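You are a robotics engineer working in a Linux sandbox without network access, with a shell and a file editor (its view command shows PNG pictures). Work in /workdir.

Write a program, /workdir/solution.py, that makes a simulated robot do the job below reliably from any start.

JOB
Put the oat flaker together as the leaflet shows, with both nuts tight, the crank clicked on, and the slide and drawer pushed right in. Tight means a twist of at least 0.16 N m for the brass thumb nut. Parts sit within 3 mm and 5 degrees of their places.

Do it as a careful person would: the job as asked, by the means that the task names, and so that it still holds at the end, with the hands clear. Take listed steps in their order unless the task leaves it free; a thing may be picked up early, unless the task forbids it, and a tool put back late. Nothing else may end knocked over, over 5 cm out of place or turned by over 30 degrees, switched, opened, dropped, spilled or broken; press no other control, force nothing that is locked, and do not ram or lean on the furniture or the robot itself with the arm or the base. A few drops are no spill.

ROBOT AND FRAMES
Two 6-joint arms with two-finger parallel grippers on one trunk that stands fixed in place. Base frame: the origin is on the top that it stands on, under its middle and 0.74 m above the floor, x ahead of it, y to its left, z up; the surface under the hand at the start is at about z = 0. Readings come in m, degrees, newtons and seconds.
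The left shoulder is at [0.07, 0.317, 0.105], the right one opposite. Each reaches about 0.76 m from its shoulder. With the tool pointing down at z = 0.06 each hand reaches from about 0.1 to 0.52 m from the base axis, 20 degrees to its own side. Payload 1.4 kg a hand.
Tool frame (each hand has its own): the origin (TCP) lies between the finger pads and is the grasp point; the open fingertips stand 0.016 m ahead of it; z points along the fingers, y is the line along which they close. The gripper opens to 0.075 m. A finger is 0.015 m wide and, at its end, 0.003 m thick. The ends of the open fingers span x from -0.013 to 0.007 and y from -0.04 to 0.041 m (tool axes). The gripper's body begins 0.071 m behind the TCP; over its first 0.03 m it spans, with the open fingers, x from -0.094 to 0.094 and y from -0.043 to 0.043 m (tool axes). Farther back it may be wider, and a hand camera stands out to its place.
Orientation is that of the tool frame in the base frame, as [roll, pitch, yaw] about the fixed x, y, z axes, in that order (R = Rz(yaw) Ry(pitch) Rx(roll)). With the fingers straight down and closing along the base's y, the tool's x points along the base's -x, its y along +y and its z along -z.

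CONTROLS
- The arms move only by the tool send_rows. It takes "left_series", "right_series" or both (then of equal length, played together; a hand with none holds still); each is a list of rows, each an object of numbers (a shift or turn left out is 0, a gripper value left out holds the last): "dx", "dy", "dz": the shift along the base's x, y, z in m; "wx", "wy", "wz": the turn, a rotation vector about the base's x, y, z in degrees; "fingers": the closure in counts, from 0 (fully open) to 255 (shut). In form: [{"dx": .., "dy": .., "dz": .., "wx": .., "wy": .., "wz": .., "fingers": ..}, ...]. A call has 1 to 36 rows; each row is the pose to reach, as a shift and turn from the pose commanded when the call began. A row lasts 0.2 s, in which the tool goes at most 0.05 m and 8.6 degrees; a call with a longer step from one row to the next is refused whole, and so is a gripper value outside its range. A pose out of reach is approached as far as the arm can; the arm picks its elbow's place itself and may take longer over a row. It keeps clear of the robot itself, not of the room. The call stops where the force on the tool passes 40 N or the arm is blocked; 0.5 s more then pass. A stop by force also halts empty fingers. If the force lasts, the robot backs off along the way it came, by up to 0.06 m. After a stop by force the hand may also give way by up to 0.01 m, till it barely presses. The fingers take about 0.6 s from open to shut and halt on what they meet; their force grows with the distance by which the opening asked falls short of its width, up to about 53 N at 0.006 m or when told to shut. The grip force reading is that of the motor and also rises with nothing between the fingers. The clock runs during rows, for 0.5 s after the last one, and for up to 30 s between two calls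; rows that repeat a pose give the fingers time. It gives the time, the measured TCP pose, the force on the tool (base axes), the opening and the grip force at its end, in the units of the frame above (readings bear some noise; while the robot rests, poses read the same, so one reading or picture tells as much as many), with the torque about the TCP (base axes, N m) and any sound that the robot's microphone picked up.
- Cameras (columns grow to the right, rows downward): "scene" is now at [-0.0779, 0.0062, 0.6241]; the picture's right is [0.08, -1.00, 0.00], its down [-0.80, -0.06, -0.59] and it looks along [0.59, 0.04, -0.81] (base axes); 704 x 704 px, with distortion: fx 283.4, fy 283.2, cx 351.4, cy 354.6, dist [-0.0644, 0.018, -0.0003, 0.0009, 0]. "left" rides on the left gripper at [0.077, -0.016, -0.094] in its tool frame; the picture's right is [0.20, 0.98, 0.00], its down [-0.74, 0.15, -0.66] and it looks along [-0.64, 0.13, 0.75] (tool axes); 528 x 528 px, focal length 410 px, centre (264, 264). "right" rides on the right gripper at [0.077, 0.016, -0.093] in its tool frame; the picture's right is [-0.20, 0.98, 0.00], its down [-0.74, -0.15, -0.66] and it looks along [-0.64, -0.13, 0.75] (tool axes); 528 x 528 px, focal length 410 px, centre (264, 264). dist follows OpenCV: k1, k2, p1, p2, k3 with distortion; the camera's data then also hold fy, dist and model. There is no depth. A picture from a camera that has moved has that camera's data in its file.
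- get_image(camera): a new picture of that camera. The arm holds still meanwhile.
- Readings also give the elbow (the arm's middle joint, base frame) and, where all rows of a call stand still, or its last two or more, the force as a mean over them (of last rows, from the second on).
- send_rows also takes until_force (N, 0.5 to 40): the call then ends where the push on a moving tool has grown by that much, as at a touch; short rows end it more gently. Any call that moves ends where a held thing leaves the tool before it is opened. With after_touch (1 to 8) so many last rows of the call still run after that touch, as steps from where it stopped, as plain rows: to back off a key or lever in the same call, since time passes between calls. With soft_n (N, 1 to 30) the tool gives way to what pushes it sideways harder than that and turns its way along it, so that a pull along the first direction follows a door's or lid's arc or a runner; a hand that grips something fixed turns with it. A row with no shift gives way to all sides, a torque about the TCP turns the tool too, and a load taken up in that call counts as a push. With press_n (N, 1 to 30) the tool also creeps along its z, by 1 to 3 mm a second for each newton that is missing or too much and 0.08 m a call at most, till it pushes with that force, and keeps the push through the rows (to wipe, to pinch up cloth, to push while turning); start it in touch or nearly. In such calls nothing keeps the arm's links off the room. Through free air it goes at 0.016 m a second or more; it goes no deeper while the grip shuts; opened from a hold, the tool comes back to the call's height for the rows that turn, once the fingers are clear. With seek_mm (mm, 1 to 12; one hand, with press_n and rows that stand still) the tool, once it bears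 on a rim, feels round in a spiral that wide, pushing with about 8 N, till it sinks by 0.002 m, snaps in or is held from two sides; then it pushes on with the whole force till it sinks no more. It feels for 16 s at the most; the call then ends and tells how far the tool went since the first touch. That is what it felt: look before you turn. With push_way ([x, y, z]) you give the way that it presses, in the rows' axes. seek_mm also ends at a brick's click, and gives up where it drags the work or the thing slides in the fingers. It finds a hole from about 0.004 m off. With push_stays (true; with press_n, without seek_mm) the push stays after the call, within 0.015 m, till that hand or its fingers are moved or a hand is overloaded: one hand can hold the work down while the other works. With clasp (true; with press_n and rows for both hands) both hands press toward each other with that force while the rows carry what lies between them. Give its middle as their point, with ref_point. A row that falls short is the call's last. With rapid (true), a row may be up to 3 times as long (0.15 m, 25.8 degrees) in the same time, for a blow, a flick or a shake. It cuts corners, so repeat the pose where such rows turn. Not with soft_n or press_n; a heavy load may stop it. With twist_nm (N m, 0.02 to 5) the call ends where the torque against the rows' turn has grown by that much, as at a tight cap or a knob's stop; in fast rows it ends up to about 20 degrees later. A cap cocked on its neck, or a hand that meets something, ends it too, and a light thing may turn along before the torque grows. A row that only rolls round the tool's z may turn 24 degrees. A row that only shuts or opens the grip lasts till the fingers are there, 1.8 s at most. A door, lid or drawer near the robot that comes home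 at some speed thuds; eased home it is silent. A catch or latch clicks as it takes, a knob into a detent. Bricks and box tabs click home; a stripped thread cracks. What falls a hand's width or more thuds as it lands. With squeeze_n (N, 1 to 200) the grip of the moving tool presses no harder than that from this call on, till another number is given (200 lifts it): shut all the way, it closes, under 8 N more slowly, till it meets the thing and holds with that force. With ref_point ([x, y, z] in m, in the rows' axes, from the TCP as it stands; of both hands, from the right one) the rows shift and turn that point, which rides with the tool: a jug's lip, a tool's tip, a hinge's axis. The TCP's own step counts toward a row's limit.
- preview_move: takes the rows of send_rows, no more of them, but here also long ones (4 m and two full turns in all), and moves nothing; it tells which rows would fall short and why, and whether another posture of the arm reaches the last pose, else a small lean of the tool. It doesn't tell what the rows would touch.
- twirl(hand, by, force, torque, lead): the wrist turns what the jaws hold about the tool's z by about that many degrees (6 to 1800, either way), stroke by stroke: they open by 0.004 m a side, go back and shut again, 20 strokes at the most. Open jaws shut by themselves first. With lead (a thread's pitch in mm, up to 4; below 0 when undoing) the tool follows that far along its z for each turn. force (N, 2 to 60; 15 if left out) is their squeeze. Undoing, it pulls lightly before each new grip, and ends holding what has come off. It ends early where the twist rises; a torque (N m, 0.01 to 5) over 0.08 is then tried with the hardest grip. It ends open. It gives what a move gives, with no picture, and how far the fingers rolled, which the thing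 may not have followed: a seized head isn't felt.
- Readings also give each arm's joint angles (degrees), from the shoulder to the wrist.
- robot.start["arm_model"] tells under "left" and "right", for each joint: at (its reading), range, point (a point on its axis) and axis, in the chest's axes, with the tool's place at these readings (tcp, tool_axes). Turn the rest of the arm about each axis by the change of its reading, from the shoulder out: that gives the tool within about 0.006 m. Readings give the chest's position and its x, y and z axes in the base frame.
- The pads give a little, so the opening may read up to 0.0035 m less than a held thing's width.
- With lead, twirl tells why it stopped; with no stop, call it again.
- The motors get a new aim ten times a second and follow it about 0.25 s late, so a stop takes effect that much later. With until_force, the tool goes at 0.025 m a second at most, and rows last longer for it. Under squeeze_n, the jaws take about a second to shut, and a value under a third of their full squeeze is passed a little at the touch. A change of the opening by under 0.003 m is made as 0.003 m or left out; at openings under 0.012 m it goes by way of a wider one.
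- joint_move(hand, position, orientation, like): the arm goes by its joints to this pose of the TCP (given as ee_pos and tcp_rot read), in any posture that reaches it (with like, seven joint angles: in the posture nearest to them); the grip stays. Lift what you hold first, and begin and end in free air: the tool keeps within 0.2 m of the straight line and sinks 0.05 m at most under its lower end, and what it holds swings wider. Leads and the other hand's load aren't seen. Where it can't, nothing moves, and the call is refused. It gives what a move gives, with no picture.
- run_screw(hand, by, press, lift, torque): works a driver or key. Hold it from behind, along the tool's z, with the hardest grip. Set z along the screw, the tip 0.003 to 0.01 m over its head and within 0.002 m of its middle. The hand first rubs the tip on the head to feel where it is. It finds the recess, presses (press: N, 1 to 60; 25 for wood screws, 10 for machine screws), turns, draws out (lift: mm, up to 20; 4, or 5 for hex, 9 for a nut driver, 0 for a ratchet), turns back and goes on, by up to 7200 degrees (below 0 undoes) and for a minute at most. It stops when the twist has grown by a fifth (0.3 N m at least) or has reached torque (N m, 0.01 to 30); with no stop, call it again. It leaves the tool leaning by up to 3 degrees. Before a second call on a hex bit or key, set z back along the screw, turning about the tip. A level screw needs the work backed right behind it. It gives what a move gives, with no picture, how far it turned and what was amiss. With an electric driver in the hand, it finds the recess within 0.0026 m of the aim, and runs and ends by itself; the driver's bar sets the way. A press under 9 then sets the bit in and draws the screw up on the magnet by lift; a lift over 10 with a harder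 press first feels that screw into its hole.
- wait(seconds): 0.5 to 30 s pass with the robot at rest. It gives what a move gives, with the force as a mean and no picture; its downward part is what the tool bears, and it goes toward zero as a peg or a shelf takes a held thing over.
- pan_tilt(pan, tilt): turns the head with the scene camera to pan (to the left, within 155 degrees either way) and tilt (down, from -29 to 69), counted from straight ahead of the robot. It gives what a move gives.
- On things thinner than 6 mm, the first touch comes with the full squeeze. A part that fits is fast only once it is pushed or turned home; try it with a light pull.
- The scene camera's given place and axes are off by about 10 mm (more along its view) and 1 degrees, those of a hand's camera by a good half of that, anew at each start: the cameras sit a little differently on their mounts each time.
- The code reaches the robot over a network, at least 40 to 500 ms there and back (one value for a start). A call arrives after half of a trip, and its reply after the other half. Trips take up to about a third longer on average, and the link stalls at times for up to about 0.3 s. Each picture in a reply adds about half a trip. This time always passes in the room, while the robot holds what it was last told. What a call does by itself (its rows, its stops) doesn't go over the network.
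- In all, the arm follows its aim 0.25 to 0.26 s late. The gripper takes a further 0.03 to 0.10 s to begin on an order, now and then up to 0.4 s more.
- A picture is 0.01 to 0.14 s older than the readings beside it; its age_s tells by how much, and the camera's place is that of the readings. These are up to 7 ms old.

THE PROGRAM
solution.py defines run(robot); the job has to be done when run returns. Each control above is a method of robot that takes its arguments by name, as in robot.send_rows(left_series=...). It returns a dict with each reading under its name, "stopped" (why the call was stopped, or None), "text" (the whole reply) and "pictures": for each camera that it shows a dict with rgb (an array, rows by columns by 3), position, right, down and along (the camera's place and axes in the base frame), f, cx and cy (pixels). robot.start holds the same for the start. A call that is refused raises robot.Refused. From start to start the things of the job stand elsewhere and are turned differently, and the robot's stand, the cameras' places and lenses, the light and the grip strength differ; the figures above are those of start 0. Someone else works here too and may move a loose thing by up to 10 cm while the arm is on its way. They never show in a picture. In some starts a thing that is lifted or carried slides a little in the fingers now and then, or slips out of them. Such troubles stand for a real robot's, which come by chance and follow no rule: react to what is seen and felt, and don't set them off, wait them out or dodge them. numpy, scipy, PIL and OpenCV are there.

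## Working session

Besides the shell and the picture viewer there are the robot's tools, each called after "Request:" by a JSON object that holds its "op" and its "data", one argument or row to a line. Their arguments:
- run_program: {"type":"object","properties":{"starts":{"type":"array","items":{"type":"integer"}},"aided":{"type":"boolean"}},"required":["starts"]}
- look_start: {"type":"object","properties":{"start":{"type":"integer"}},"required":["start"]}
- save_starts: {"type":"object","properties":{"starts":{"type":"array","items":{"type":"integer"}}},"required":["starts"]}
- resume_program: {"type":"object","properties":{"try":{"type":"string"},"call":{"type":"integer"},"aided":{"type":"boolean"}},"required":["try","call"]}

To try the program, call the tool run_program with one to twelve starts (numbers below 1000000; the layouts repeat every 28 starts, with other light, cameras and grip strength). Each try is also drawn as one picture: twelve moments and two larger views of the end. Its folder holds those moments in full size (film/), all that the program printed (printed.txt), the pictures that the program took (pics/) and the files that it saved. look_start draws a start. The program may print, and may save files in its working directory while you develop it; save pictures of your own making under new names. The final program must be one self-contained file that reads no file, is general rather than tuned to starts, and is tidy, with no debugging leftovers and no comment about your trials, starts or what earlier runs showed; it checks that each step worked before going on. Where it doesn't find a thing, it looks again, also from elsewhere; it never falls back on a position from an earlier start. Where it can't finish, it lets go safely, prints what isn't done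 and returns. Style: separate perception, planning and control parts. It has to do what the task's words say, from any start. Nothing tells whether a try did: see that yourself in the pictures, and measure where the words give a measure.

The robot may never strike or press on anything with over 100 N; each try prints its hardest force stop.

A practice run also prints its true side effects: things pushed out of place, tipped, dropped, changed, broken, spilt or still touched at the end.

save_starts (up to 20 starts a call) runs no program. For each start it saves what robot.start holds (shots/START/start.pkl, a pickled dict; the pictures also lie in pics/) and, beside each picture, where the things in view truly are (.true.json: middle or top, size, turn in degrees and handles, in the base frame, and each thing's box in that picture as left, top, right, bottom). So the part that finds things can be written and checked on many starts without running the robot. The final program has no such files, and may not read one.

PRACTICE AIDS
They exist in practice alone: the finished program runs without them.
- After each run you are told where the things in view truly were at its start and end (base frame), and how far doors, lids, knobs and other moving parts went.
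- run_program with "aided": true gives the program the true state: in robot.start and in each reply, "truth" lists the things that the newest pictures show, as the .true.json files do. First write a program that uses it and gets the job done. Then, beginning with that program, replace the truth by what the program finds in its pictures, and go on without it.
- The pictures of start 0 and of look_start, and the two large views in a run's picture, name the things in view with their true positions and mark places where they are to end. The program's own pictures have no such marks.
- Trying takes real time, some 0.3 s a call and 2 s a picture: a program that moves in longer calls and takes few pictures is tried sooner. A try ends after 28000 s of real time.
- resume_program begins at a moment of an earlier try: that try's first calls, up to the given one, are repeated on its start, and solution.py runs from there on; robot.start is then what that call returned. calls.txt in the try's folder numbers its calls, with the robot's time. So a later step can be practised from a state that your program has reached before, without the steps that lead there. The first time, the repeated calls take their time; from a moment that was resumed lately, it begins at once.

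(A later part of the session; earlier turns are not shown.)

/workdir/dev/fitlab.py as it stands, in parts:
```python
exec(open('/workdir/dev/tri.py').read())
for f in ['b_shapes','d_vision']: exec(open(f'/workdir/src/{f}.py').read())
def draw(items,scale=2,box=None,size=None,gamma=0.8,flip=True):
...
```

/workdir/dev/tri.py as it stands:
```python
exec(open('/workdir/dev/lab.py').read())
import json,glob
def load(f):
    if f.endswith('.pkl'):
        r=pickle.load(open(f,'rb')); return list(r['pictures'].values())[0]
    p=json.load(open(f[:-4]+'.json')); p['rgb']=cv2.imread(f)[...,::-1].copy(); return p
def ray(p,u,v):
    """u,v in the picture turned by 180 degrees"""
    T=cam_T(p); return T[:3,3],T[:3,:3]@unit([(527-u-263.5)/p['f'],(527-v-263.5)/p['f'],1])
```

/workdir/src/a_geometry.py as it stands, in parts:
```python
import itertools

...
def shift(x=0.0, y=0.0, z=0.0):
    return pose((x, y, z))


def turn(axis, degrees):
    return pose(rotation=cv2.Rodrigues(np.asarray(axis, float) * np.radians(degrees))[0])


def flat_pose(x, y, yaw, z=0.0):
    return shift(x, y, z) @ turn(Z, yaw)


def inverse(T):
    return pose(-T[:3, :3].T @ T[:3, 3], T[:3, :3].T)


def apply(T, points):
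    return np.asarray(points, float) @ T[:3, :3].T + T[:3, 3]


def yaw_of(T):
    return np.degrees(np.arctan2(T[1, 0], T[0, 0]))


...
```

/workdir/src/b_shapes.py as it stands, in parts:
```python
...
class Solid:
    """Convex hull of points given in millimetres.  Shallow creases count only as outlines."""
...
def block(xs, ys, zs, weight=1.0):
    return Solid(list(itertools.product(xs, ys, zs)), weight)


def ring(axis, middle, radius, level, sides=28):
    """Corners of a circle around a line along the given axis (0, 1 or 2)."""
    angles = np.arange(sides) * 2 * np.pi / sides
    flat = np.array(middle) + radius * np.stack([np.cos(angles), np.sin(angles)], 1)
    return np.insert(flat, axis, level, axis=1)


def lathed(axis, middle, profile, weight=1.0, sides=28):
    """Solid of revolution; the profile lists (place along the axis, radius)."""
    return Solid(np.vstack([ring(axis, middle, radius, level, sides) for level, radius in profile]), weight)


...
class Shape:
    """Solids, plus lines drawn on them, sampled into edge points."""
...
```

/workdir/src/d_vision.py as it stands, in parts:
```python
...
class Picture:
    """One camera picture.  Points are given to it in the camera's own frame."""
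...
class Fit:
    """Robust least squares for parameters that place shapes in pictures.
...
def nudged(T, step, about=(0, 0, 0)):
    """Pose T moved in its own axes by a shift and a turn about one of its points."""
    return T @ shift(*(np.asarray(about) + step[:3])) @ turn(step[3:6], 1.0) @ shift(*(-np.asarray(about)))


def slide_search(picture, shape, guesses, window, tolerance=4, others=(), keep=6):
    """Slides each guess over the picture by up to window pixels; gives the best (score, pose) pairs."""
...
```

View /workdir/view/a.png

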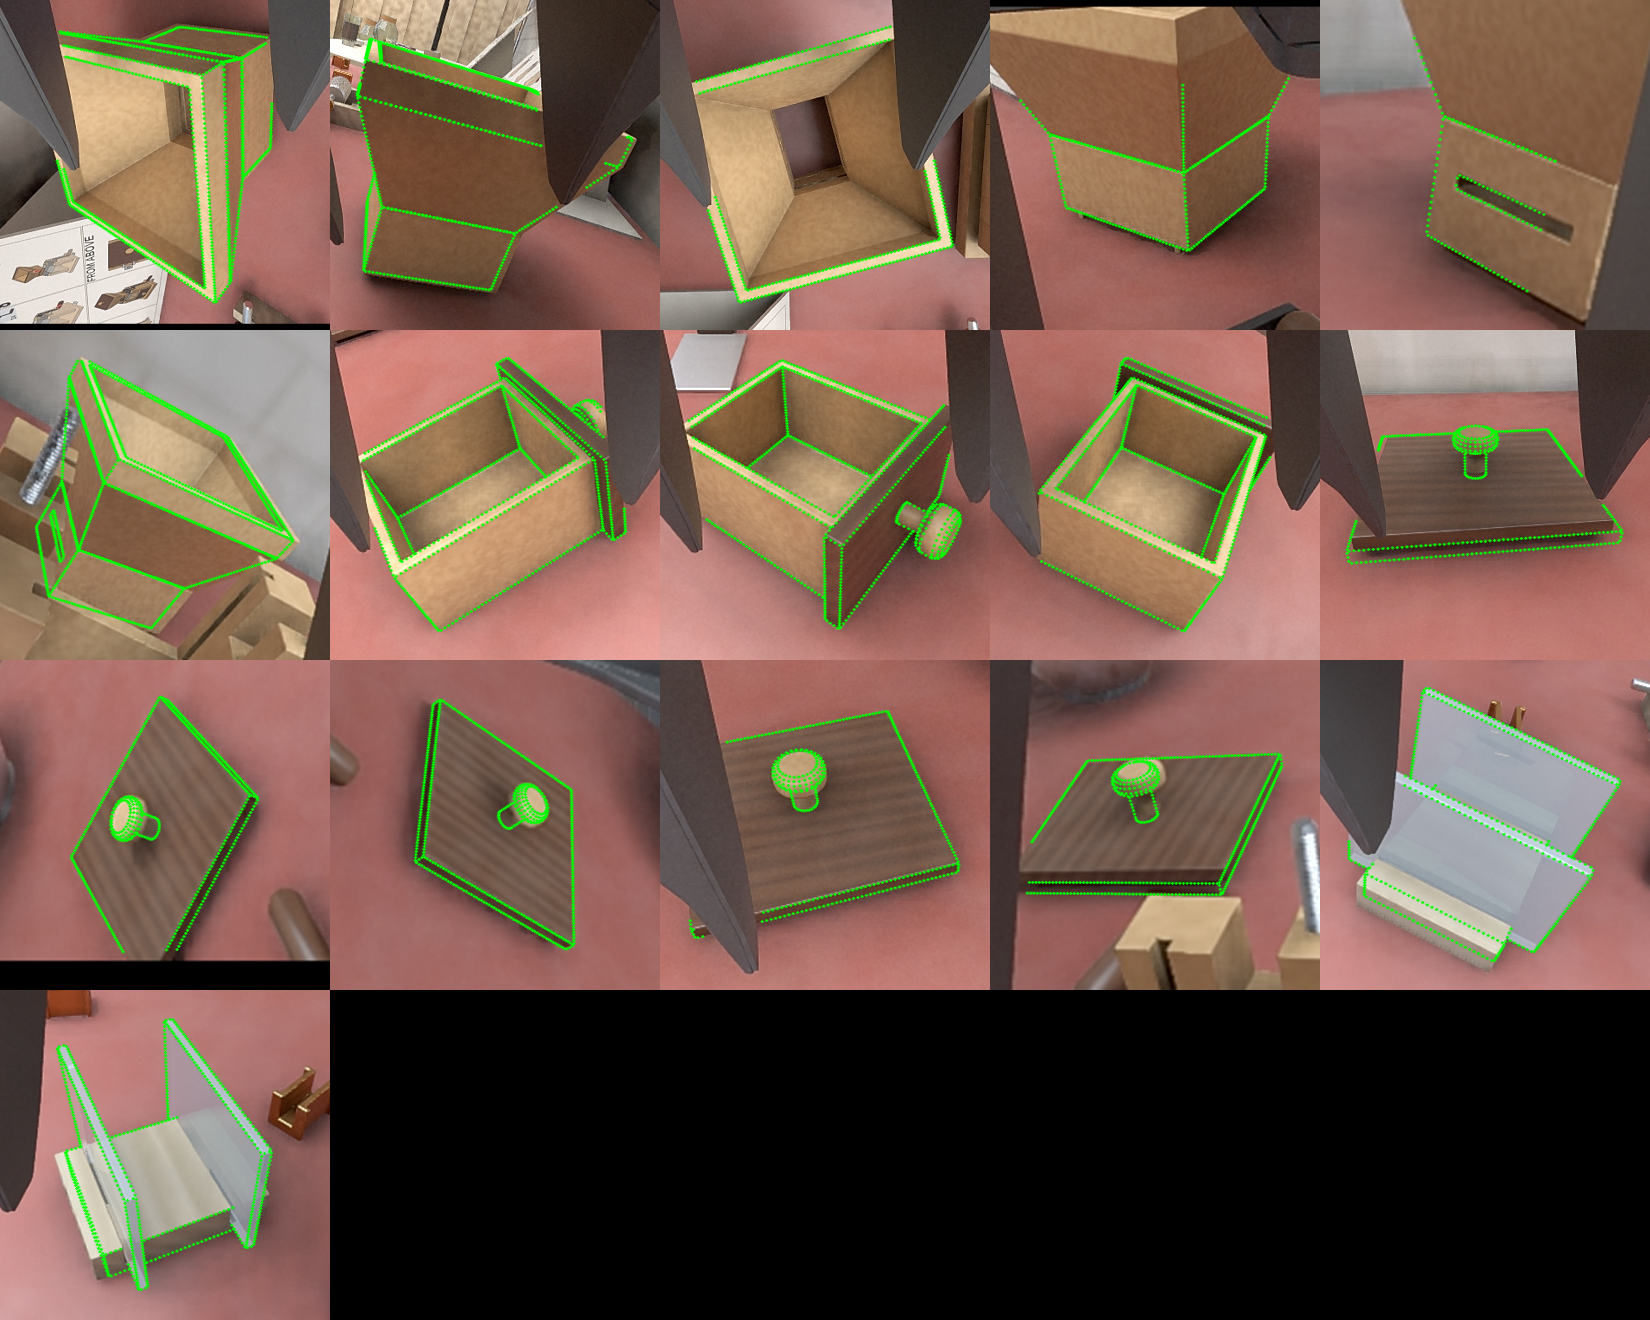

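```bash
cd /workdir
cat > src/c_parts.py <<'EOF'
# =====================================================================================
# The things, in millimetres.  Each is drawn as it sits in the flaker: x to the back, y to the left.
# =====================================================================================

BOTH = (1, -1)
CHEEK_TOP, STUD_TOP, STUD_Y, SLOT_X, GROOVE_X = 128.5, 155.5, 51.1, 15.5, 38.0
SLOT_FLOOR, GROOVE_FLOOR, BASE_TOP = 106.0, 77.0, 16.2


def circle(axis, middle, radius, level):
    corners = ring(axis, middle, radius, level)
    return np.vstack([corners, corners[:1]])


def square(half, z):
    return [(half, half, z), (half, -half, z), (-half, -half, z), (-half, half, z), (half, half, z)]


def knob(axis, middle, radius, start, end):
    edge = np.sign(end - start)
    return lathed(axis, middle, [(start, radius - 3), (start + edge, radius - 1), (start + 3 * edge, radius),
                                 (end - 3 * edge, radius), (end - edge, radius - 1), (end, radius - 3)], 0.3, 20)


def frame_shape():
    solids = [block((-75, 59.4), (-75, 75), (0, BASE_TOP)), block((41.6, 49.8), (-39.2, 39.2), (BASE_TOP, 74.3))]
    for side in BOTH:
        ys, upper = (39.2 * side, 62.9 * side), (GROOVE_FLOOR, CHEEK_TOP)
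        solids += [block((-49.8, 49.8), ys, (BASE_TOP, GROOVE_FLOOR)), block((-24, 24), ys, (GROOVE_FLOOR, SLOT_FLOOR)),
                   block((-7, 7), ys, (SLOT_FLOOR, CHEEK_TOP)), rod(2, (0, side * STUD_Y), 2.8, (CHEEK_TOP, STUD_TOP), 0.7, 18)]
        for end in BOTH:
            solids += [block((24 * end, 35.65 * end), ys, upper), block((40.4 * end, 49.8 * end), ys, upper),
                       block((35.65 * end, 40.4 * end), (44.1 * side, 62.9 * side), upper)]
    return Shape(solids, spacing=0.0025)


def bush_shape():
    solids = [block((-4.7, 4.7), (-15.4, 15.4), (0.3, 5.6), 0.6)]
    for side in BOTH:
        solids.append(block((4.7 * side, 8 * side), (-15.4, 15.4), (0.3, 21.4)))
        solids += [block((8 * side, 10.85 * side), (13 * end, 15.4 * end), (0.3, 21.4)) for end in BOTH]
    return Shape(solids, spacing=0.001)


def roller_shape(right_end, *collar):
    drum = lathed(1, (0, 0), [(-34, 14), (-33, 15), (33, 15), (34, 14)], 0.6)
    return Shape([drum, rod(1, (0, 0), 4, (-right_end, 80), sides=18), *collar], spacing=0.0015)


def clamp_shape():
    feet = [block((end * SLOT_X - 3.3, end * SLOT_X + 3.3), (-8.1, 8.1), (-7.5, 0)) for end in BOTH]
    return Shape([block((-31, 31), (-12, 12), (0, 17)), *feet], [circle(2, (0, 0), 3.5, 17)], 0.001)


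def crank_shape():
    grip = lathed(1, (0, -72), [(-18, 7), (-22, 9.1), (-67, 9.1), (-71, 7)], 0.7, 20)
    return Shape([rod(1, (0, 0), 10, (-18, 0)), block((-6.5, 6.5), (-18, -13), (-77, 0)), grip], spacing=0.0012)


def hopper_shape():
    neck = list(itertools.product((-40, 40), (-36.6, 36.6), [38.7]))
    solids = [block((-40, 40), (-36.6, 36.6), (0, 38.7)), block((-60, 60), (-60, 60), (93, 107)),
              Solid(neck + list(itertools.product((-60, 60), (-60, 60), [93])))]
    slot = [(-40, 26, 19), (-40, -26, 19), (-40, -26, 23.7), (-40, 26, 23.7), (-40, 26, 19)]
    return Shape(solids, [slot, square(54.2, 107)])


def slide_shape():
    top = [(0, 14.4, 3.5), (0, 25.5, 3.5), (78, 25.5, 3.5), (78, -25.5, 3.5), (0, -25.5, 3.5), (0, -14.4, 3.5)]
    return Shape([block((0, 78), (-25.5, 25.5), (0, 3.5), 0), block((-15.3, 0), (-14.4, 14.4), (0, 17.5))], [top], 0.0012)


def drawer_shape():
    solids = [block((0, 91.2), (-38.3, 38.3), (0, 4)), block((-7.2, 0), (-46, 46), (0, 56.7))]
    solids += [block((0, 91.2), (38.3 * side, 33.7 * side), (4, 51.4)) for side in BOTH]
    solids += [block(xs, (-33.7, 33.7), (4, 51.4)) for xs in ((0, 4.6), (86.6, 91.2))]
    return Shape(solids + [rod(0, (0, 30), 4.8, (-7.2, -18.2), 0.5, 18), knob(0, (0, 30), 11, -18.2, -29.5)])


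def lid_shape():
    return Shape([block((-61, 61), (-61, 61), (0, 6)), block((-53, 53), (-53, 53), (-5, 0), 0),
                  rod(2, (0, 0), 5.8, (6, 24), 0.5, 18), knob(2, (0, 0), 12.2, 24, 33.5)])


def rest_shape():
    bars = [block((-48, 48), (side * 45, side * 57), (0, 20), 0.5) for side in BOTH]
    return Shape(bars + [block((-11, 11), (-45, 45), (0, 4), 0.3)])


FRAME, BUSH, CLAMP, CRANK = frame_shape(), bush_shape(), clamp_shape(), crank_shape()
HOPPER, SLIDE, DRAWER, LID, REST = hopper_shape(), slide_shape(), drawer_shape(), lid_shape(), rest_shape()
SHORT_ROLLER = roller_shape(80)
LONG_ROLLER = roller_shape(92, rod(1, (0, 0), 8, (-80, -72), 1.5))
GUARD = Shape([block((-1.9, 1.9), (-43.5, 43.5), (0, 60))], spacing=0.0015, clear=True)
GUARD_BLOCK = Shape([block((-38, 38), (-30, 30), (0, 17.7))])
NUT = Shape([rod(2, (0, 0), 11.9, (0, 16))], [circle(2, (0, 0), 4.1, z) for z in (0, 16)], 0.001)

FINGER_OUTLINE = np.array([(-57.9, 2.86, -43.8), (-16.65, 0.05, 1.85), (-4.2, 0.05, 15.6), (6.1, 0.05, 15.65),
                           (6.85, 2.7, 16), (7, 7.55, -11.6), (7.1, 22.9, -48.8)])


@functools.lru_cache(maxsize=None)
def hand_shape(opening_mm):
    """The fingers and the gripper's body in the tool frame; they only hide other things."""
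    knee = [(-28, 1, -11.6), (-28, 5, -11.6), (7, 0.5, -11.6), FINGER_OUTLINE[5]]
    blade = [*FINGER_OUTLINE[1:5], (-4.2, 2.7, 15.6), *knee]
    root = [(7.2, 31, -68), (7.2, 2.5, -68), (-80, 3, -68), (-80, 14, -68), *knee]
    solids = [Solid((np.array(points) + [0, opening_mm / 2, 0]) * [1, side, 1], 0)
              for points in (blade, root) for side in BOTH]
    return Shape(solids + [block((-94, 8), (-48, 48), (-110, -66), 0)])


def outline_shape(opening_mm):
    """The outline of the fingers as the hand's own camera sees it."""
    lines = [(FINGER_OUTLINE + [0, opening_mm / 2, 0]) * [1, side, 1] for side in BOTH]
    return Shape([block((-94, 8), (-48, 48), (-110, -100), 0)], lines, 0.001)
EOF
sed -i 's/^import itertools/import functools\nimport itertools/' src/a_geometry.py
sed -i "s/for f in \['b_shapes','d_vision'\]/for f in ['b_shapes','c_parts','d_vision']/" dev/fitlab.py
cat > /tmp/t.py <<'EOF'
exec(open('/workdir/dev/fitlab.py').read())
import time
out={}; ims=[]
for s in range(28):
    d=pickle.load(open(f'shots/{s}/start.pkl','rb')); pic=Picture(d['pictures']['scene']); Ci=inverse(pic.read_pose); t=time.time()
    G=[Ci@flat_pose(x,y,w) for x in (.3,.37,.44) for y in np.arange(-.2,.21,.05) for w in range(-24,25,6)]
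    best=None
    for sc,T in slide_search(pic,FRAME,G,18,3):
        W=pic.read_pose@T; W0=flat_pose(W[0,3],W[1,3],yaw_of(W))
        a=apply(W,FRAME.middle); c=pic.read_pose[:3,3]; a=c+(a-c)*(FRAME.middle[2]-c[2])/(a[2]-c[2]); W0=shift(*(a-apply(W0,FRAME.middle)))@W0
        f=Fit(lambda x:[(pic,FRAME,Ci@nudged(W0,x),())],[.02,.02,.008,1,1,6],reaches=(4,3,2,2))
        if best is None or f.supports[0]>best.supports[0]: best=f
    W=pic.read_pose@best.items[0][2]; out[s]=W
    print(s,np.round(W[:3,3],3),round(yaw_of(W),1),round(best.supports[0],2),round(time.time()-t,1),end=' | ')
pickle.dump(out,open('dev/frames.pkl','wb'))
EOF
python3 /tmp/t.py
```

```text
0 [ 0.353  0.043 -0.002] -0.4 0.79 0.3 | 1 [ 0.355  0.065 -0.005] 0.7 0.81 0.3 | 2 [ 0.348 -0.043  0.011] -0.8 0.82 0.3 | 3 [0.348 0.004 0.014] 1.3 0.81 0.3 | 4 [0.349 0.107 0.02 ] -0.9 0.78 0.3 | 5 [ 0.347 -0.001  0.023] -1.0 0.84 0.3 | 6 [ 0.344  0.011 -0.017] -1.0 0.81 0.3 | 7 [ 0.351 -0.099  0.006] -0.3 0.82 0.3 | 8 [ 0.34  -0.004  0.016] 0.2 0.85 0.3 | 9 [0.353 0.095 0.005] 0.0 0.84 0.3 | 10 [ 0.355 -0.004  0.002] -0.1 0.79 0.3 | 11 [ 0.338 -0.094 -0.008] 0.7 0.84 0.3 | 12 [ 0.351 -0.098  0.008] -0.1 0.81 0.3 | 13 [ 0.334 -0.111 -0.009] -0.4 0.84 0.3 | 14 [0.364 0.005 0.001] -0.1 0.83 0.3 | 15 [ 0.336 -0.001  0.012] 0.4 0.82 0.3 | 16 [ 0.361  0.011 -0.004] 0.5 0.81 0.3 | 17 [0.356 0.01  0.   ] -0.0 0.8 0.3 | 18 [ 0.347 -0.1   -0.009] 0.2 0.8 0.3 | 19 [0.337 0.005 0.01 ] -0.6 0.8 0.3 | 20 [ 0.333 -0.056  0.006] 0.0 0.84 0.3 | 21 [ 0.352 -0.003 -0.013] -1.2 0.83 0.3 | 22 [ 0.347  0.003 -0.001] 0.7 0.81 0.3 | 23 [0.336 0.054 0.004] -0.3 0.82 0.3 | 24 [ 0.334  0.109 -0.   ] 2.1 0.81 0.3 | 25 [0.353 0.049 0.008] 0.1 0.83 0.3 | 26 [ 0.353  0.01  -0.   ] -0.8 0.82 0.3 | 27 [ 0.335 -0.091 -0.011] 0.1 0.83 0.3 | 
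```

```bash
cd /workdir; ls -la . src dev runs; wc -l src/* dev/*.py
```

```text
.:
total 44
drwxr-xr-x  9 agent agent 4096 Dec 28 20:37 .
drwxr-xr-x 22 root  root  4096 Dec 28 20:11 ..
drwxr-xr-x  3 agent agent 4096 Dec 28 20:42 dev
drwxr-xr-x  2 agent agent 4096 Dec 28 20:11 pics
drwxr-xr-x  7 agent agent 4096 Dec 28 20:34 runs
drwxr-xr-x 30 agent agent 4096 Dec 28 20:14 shots
-rw-r--r--  1 agent agent  908 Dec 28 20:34 solution.py
drwxr-xr-x  2 agent agent 4096 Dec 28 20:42 src
drwxr-xr-x  3 agent agent 4096 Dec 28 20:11 start0
drwxr-xr-x  2 agent agent 4096 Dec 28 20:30 view

dev:
total 56
drwxr-xr-x 3 agent agent 4096 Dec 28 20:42 .
drwxr-xr-x 9 agent agent 4096 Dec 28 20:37 ..
drwxr-xr-x 2 agent agent 4096 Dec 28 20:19 __pycache__
-rw-r--r-- 1 agent agent 1641 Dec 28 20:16 basic.py
-rw-r--r-- 1 agent agent  899 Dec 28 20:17 crop.py
-rw-r--r-- 1 agent agent 5449 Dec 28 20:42 fitlab.py
-rw-r--r-- 1 agent agent 4658 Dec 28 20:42 frames.pkl
-rw-r--r-- 1 agent agent 1849 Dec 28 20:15 kin.py
-rw-r--r-- 1 agent agent 3381 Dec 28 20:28 lab.py
-rw-r--r-- 1 agent agent  787 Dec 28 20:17 sheet.py
-rw-r--r-- 1 agent agent 1907 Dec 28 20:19 survey.py
-rw-r--r-- 1 agent agent  422 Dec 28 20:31 tri.py

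runs:
total 28
drwxr-xr-x 7 agent agent 4096 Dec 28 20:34 .
drwxr-xr-x 9 agent agent 4096 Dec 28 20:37 ..
drwxr-xr-x 3 agent agent 4096 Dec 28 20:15 003_start1
drwxr-xr-x 4 agent agent 4096 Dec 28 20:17 004_start0
drwxr-xr-x 4 agent agent 4096 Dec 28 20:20 005_start0
drwxr-xr-x 4 agent agent 4096 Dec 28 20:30 006_start0
drwxr-xr-x 4 agent agent 4096 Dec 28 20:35 007_start2

src:
total 52
drwxr-xr-x 2 agent agent 4096 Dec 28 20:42 .
drwxr-xr-x 9 agent agent 4096 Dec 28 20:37 ..
-rw-r--r-- 1 agent agent 2199 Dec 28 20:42 a_geometry.py
-rw-r--r-- 1 agent agent 5522 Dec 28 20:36 b_shapes.py
-rw-r--r-- 1 agent agent 5790 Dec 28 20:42 c_parts.py
-rw-r--r-- 1 agent agent 9757 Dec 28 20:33 d_vision.py
-rw-r--r-- 1 agent agent 3491 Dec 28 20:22 e_kinematics.py
-rw-r--r-- 1 agent agent 5487 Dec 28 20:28 f_paths.py
   88 src/a_geometry.py
  105 src/b_shapes.py
  116 src/c_parts.py
  185 src/d_vision.py
   62 src/e_kinematics.py
  119 src/f_paths.py
   31 dev/basic.py
   16 dev/crop.py
   91 dev/fitlab.py
   42 dev/kin.py
   62 dev/lab.py
   14 dev/sheet.py
   40 dev/survey.py
    9 dev/tri.py
  980 total
```

```bash
cd /workdir; cat src/a_geometry.py src/b_shapes.py src/c_parts.py
```

```text
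import functools
import itertools

import cv2
import numpy as np
from scipy import ndimage
from scipy.sparse.csgraph import dijkstra
from scipy.spatial import ConvexHull
from scipy.spatial.transform import Rotation

# =====================================================================================
# Geometry.  Poses are 4x4 matrices, lengths are metres and angles are degrees.
# =====================================================================================

MM = 0.001
X, Y, Z = np.eye(3)


def pose(position=(0, 0, 0), rotation=None):
    T = np.eye(4)
    T[:3, 3] = position
    if rotation is not None:
        T[:3, :3] = rotation
    return T


def shift(x=0.0, y=0.0, z=0.0):
    return pose((x, y, z))


def turn(axis, degrees):
    return pose(rotation=cv2.Rodrigues(np.asarray(axis, float) * np.radians(degrees))[0])


def flat_pose(x, y, yaw, z=0.0):
    return shift(x, y, z) @ turn(Z, yaw)


def inverse(T):
    return pose(-T[:3, :3].T @ T[:3, 3], T[:3, :3].T)


def apply(T, points):
    return np.asarray(points, float) @ T[:3, :3].T + T[:3, 3]


def yaw_of(T):
    return np.degrees(np.arctan2(T[1, 0], T[0, 0]))


def wrap(angle, period=360.0):
    return (angle + period / 2) % period - period / 2


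def norm(v):
    return float(np.linalg.norm(v))


def unit(v):
    return np.asarray(v, float) / max(norm(v), 1e-12)


def rotation_vector(R):
    return np.degrees(Rotation.from_matrix(R[:3, :3]).as_rotvec())


def difference(A, B):
    """Shift and rotation vector that take pose A to pose B, in the axes they are given in."""
    return np.r_[B[:3, 3] - A[:3, 3], rotation_vector(B[:3, :3] @ A[:3, :3].T)]


def displaced(T, step):
    """Pose T after a shift and a turn about its own origin, as given by difference()."""
    return pose(T[:3, 3] + step[:3], turn(step[3:], 1.0)[:3, :3] @ T[:3, :3])


def lifted(T, height):
    return shift(z=height) @ T


def between(A, B, step=0.01, step_angle=3.0):
    """Poses on the straight way from A to B, without A."""
    d = difference(A, B)
    n = max(1, int(np.ceil(max(norm(d[:3]) / step, norm(d[3:]) / step_angle))))
    return [displaced(A, d * i / n) for i in range(1, n + 1)]


FINGERS_DOWN = turn(Y, 180)
# =====================================================================================
# Shapes: unions of convex solids, with the points on their edges that a camera can see
# =====================================================================================


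class Solid:
    """Convex hull of points given in millimetres.  Shallow creases count only as outlines."""

    def __init__(self, points, weight=1.0):
        self.points = np.array(points, float) * MM
        self.weight = weight
        hull = ConvexHull(self.points)
        self.planes = hull.equations[np.unique(np.round(hull.equations, 7), axis=0, return_index=True)[1]]
        self.edges = []
        for i, (corners, neighbours) in enumerate(zip(hull.simplices, hull.neighbors)):
            for k, j in enumerate(neighbours):
                normals = hull.equations[[i, j], :3]
                if i < j and normals[0] @ normals[1] < 0.99999:
                    self.edges.append((*self.points[np.delete(corners, k)], *normals))


def block(xs, ys, zs, weight=1.0):
    return Solid(list(itertools.product(xs, ys, zs)), weight)


def ring(axis, middle, radius, level, sides=28):
    """Corners of a circle around a line along the given axis (0, 1 or 2)."""
    angles = np.arange(sides) * 2 * np.pi / sides
    flat = np.array(middle) + radius * np.stack([np.cos(angles), np.sin(angles)], 1)
    return np.insert(flat, axis, level, axis=1)


def lathed(axis, middle, profile, weight=1.0, sides=28):
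    """Solid of revolution; the profile lists (place along the axis, radius)."""
    return Solid(np.vstack([ring(axis, middle, radius, level, sides) for level, radius in profile]), weight)


def rod(axis, middle, radius, ends, weight=1.0, sides=28):
    return lathed(axis, middle, [(end, radius) for end in ends], weight, sides)


class Shape:
    """Solids, plus lines drawn on them, sampled into edge points."""

    def __init__(self, solids, lines=(), spacing=0.002, clear=False):
        self.solids, self.clear = solids, clear
        corners = np.vstack([s.points for s in solids])
        self.low, self.high = corners.min(0), corners.max(0)
        self.middle = (self.low + self.high) / 2
        self.radius = np.linalg.norm(corners - self.middle, axis=1).max()
        self.planes = np.vstack([s.planes for s in solids])
        self.first_plane = np.cumsum([0] + [len(s.planes) for s in solids[:-1]])
        edges = [(*edge, s.weight) for s in solids for edge in s.edges]
        for line in lines:
            line = np.array(line, float) * MM
            edges += [(a, b, 0 * X, 0 * X, 1.0) for a, b in zip(line, line[1:])]
        rows = []
        for a, b, n1, n2, weight in edges:
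            n = max(1, int(round(norm(b - a) / spacing)))
            share = weight * min(1.0, norm(b - a) / n / spacing)
            rows += [np.r_[a + (b - a) * (i + 0.5) / n, unit(b - a), n1, n2, share] for i in range(n) if weight > 0]
        rows = np.array(rows).reshape(-1, 13)
        rows = rows[self._on_crease(rows[:, :3], rows[:, 3:6], rows[:, 6:9], rows[:, 9:12])]
        self.points, self.tangents, self.weights = rows[:, :3], rows[:, 3:6], rows[:, 12]
        self.normals = rows[:, 6:12].reshape(-1, 2, 3)
        self.smooth = (self.normals[:, 0] * self.normals[:, 1]).sum(1) > 0.92

    def depth(self, points):
        """Roughly how far outside the shape the points are; negative inside."""
        heights = points @ self.planes[:, :3].T + self.planes[:, 3]
        return np.maximum.reduceat(heights, self.first_plane, axis=1).min(1)

    def _on_crease(self, points, tangents, n1, n2):
        """Drops the edge points that are buried, or that lie on a flat joint of two solids."""
        if len(points) == 0:
            return np.zeros(0, bool)
        across = np.cross(tangents, n1)
        angles = (np.arange(24) + 0.37) * np.pi / 12
        filled = sum(self.depth(points + 5e-5 * (np.cos(a) * n1 + np.sin(a) * across)) < 0 for a in angles)
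        shallow = (n1 * n2).sum(1) > 0.92
        return (filled < 24) & ((filled != 12) | shallow) | (np.abs(n1).sum(1) == 0)

    def hides(self, eye, points, grow=0.0):
        """Which of the points are behind the shape as seen from the eye, both in its own frame."""
        rays = points - eye
        length = np.linalg.norm(rays, axis=1)
        to_middle = self.middle - eye
        along = rays @ to_middle / length
        near = (to_middle @ to_middle - along ** 2 < (self.radius + grow) ** 2) & (length > along - self.radius)
        hidden = np.zeros(len(points), bool)
        if near.any():
            height = self.planes[:, :3] @ eye + self.planes[:, 3] - grow + 4e-5
            slope = (rays[near] / length[near, None]) @ self.planes[:, :3].T
            reach = -height / np.where(np.abs(slope) < 1e-9, 1e-9, slope)
            enter = np.maximum.reduceat(np.where(slope <= -1e-9, reach, 0), self.first_plane, axis=1)
            leave = np.minimum.reduceat(np.where(slope > -1e-9, reach, 9), self.first_plane, axis=1)
            hidden[near] = ((enter < leave) & (enter < length[near, None] - 3e-4)).any(1)
        return hidden

    def seen_from(self, eye):
        """Indices of the edge points that the shape itself leaves visible from the eye."""
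        facing = np.einsum("nkj,nj->nk", self.normals, eye - self.points) > 0
        drawn = ~self.normals.any(axis=(1, 2))
        index = np.flatnonzero(np.where(self.smooth, facing[:, 0] != facing[:, 1], facing.any(1) | drawn))
        return index[~self.hides(eye, self.points[index])]
# =====================================================================================
# The things, in millimetres.  Each is drawn as it sits in the flaker: x to the back, y to the left.
# =====================================================================================

BOTH = (1, -1)
CHEEK_TOP, STUD_TOP, STUD_Y, SLOT_X, GROOVE_X = 128.5, 155.5, 51.1, 15.5, 38.0
SLOT_FLOOR, GROOVE_FLOOR, BASE_TOP = 106.0, 77.0, 16.2


def circle(axis, middle, radius, level):
    corners = ring(axis, middle, radius, level)
    return np.vstack([corners, corners[:1]])


def square(half, z):
    return [(half, half, z), (half, -half, z), (-half, -half, z), (-half, half, z), (half, half, z)]


def knob(axis, middle, radius, start, end):
    edge = np.sign(end - start)
    return lathed(axis, middle, [(start, radius - 3), (start + edge, radius - 1), (start + 3 * edge, radius),
                                 (end - 3 * edge, radius), (end - edge, radius - 1), (end, radius - 3)], 0.3, 20)


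def frame_shape():
    solids = [block((-75, 59.4), (-75, 75), (0, BASE_TOP)), block((41.6, 49.8), (-39.2, 39.2), (BASE_TOP, 74.3))]
    for side in BOTH:
        ys, upper = (39.2 * side, 62.9 * side), (GROOVE_FLOOR, CHEEK_TOP)
        solids += [block((-49.8, 49.8), ys, (BASE_TOP, GROOVE_FLOOR)), block((-24, 24), ys, (GROOVE_FLOOR, SLOT_FLOOR)),
                   block((-7, 7), ys, (SLOT_FLOOR, CHEEK_TOP)), rod(2, (0, side * STUD_Y), 2.8, (CHEEK_TOP, STUD_TOP), 0.7, 18)]
        for end in BOTH:
            solids += [block((24 * end, 35.65 * end), ys, upper), block((40.4 * end, 49.8 * end), ys, upper),
                       block((35.65 * end, 40.4 * end), (44.1 * side, 62.9 * side), upper)]
    return Shape(solids, spacing=0.0025)


def bush_shape():
    solids = [block((-4.7, 4.7), (-15.4, 15.4), (0.3, 5.6), 0.6)]
    for side in BOTH:
        solids.append(block((4.7 * side, 8 * side), (-15.4, 15.4), (0.3, 21.4)))
        solids += [block((8 * side, 10.85 * side), (13 * end, 15.4 * end), (0.3, 21.4)) for end in BOTH]
    return Shape(solids, spacing=0.001)


def roller_shape(right_end, *collar):
    drum = lathed(1, (0, 0), [(-34, 14), (-33, 15), (33, 15), (34, 14)], 0.6)
    return Shape([drum, rod(1, (0, 0), 4, (-right_end, 80), sides=18), *collar], spacing=0.0015)


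def clamp_shape():
    feet = [block((end * SLOT_X - 3.3, end * SLOT_X + 3.3), (-8.1, 8.1), (-7.5, 0)) for end in BOTH]
    return Shape([block((-31, 31), (-12, 12), (0, 17)), *feet], [circle(2, (0, 0), 3.5, 17)], 0.001)


def crank_shape():
    grip = lathed(1, (0, -72), [(-18, 7), (-22, 9.1), (-67, 9.1), (-71, 7)], 0.7, 20)
    return Shape([rod(1, (0, 0), 10, (-18, 0)), block((-6.5, 6.5), (-18, -13), (-77, 0)), grip], spacing=0.0012)


def hopper_shape():
    neck = list(itertools.product((-40, 40), (-36.6, 36.6), [38.7]))
    solids = [block((-40, 40), (-36.6, 36.6), (0, 38.7)), block((-60, 60), (-60, 60), (93, 107)),
              Solid(neck + list(itertools.product((-60, 60), (-60, 60), [93])))]
    slot = [(-40, 26, 19), (-40, -26, 19), (-40, -26, 23.7), (-40, 26, 23.7), (-40, 26, 19)]
    return Shape(solids, [slot, square(54.2, 107)])


def slide_shape():
    top = [(0, 14.4, 3.5), (0, 25.5, 3.5), (78, 25.5, 3.5), (78, -25.5, 3.5), (0, -25.5, 3.5), (0, -14.4, 3.5)]
    return Shape([block((0, 78), (-25.5, 25.5), (0, 3.5), 0), block((-15.3, 0), (-14.4, 14.4), (0, 17.5))], [top], 0.0012)


def drawer_shape():
    solids = [block((0, 91.2), (-38.3, 38.3), (0, 4)), block((-7.2, 0), (-46, 46), (0, 56.7))]
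    solids += [block((0, 91.2), (38.3 * side, 33.7 * side), (4, 51.4)) for side in BOTH]
    solids += [block(xs, (-33.7, 33.7), (4, 51.4)) for xs in ((0, 4.6), (86.6, 91.2))]
    return Shape(solids + [rod(0, (0, 30), 4.8, (-7.2, -18.2), 0.5, 18), knob(0, (0, 30), 11, -18.2, -29.5)])


def lid_shape():
    return Shape([block((-61, 61), (-61, 61), (0, 6)), block((-53, 53), (-53, 53), (-5, 0), 0),
                  rod(2, (0, 0), 5.8, (6, 24), 0.5, 18), knob(2, (0, 0), 12.2, 24, 33.5)])


def rest_shape():
    bars = [block((-48, 48), (side * 45, side * 57), (0, 20), 0.5) for side in BOTH]
    return Shape(bars + [block((-11, 11), (-45, 45), (0, 4), 0.3)])


FRAME, BUSH, CLAMP, CRANK = frame_shape(), bush_shape(), clamp_shape(), crank_shape()
HOPPER, SLIDE, DRAWER, LID, REST = hopper_shape(), slide_shape(), drawer_shape(), lid_shape(), rest_shape()
SHORT_ROLLER = roller_shape(80)
LONG_ROLLER = roller_shape(92, rod(1, (0, 0), 8, (-80, -72), 1.5))
GUARD = Shape([block((-1.9, 1.9), (-43.5, 43.5), (0, 60))], spacing=0.0015, clear=True)
GUARD_BLOCK = Shape([block((-38, 38), (-30, 30), (0, 17.7))])
NUT = Shape([rod(2, (0, 0), 11.9, (0, 16))], [circle(2, (0, 0), 4.1, z) for z in (0, 16)], 0.001)

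FINGER_OUTLINE = np.array([(-57.9, 2.86, -43.8), (-16.65, 0.05, 1.85), (-4.2, 0.05, 15.6), (6.1, 0.05, 15.65),
                           (6.85, 2.7, 16), (7, 7.55, -11.6), (7.1, 22.9, -48.8)])


@functools.lru_cache(maxsize=None)
def hand_shape(opening_mm):
    """The fingers and the gripper's body in the tool frame; they only hide other things."""
    knee = [(-28, 1, -11.6), (-28, 5, -11.6), (7, 0.5, -11.6), FINGER_OUTLINE[5]]
    blade = [*FINGER_OUTLINE[1:5], (-4.2, 2.7, 15.6), *knee]
    root = [(7.2, 31, -68), (7.2, 2.5, -68), (-80, 3, -68), (-80, 14, -68), *knee]
    solids = [Solid((np.array(points) + [0, opening_mm / 2, 0]) * [1, side, 1], 0)
              for points in (blade, root) for side in BOTH]
    return Shape(solids + [block((-94, 8), (-48, 48), (-110, -66), 0)])


def outline_shape(opening_mm):
    """The outline of the fingers as the hand's own camera sees it."""
    lines = [(FINGER_OUTLINE + [0, opening_mm / 2, 0]) * [1, side, 1] for side in BOTH]
    return Shape([block((-94, 8), (-48, 48), (-110, -100), 0)], lines, 0.001)
```

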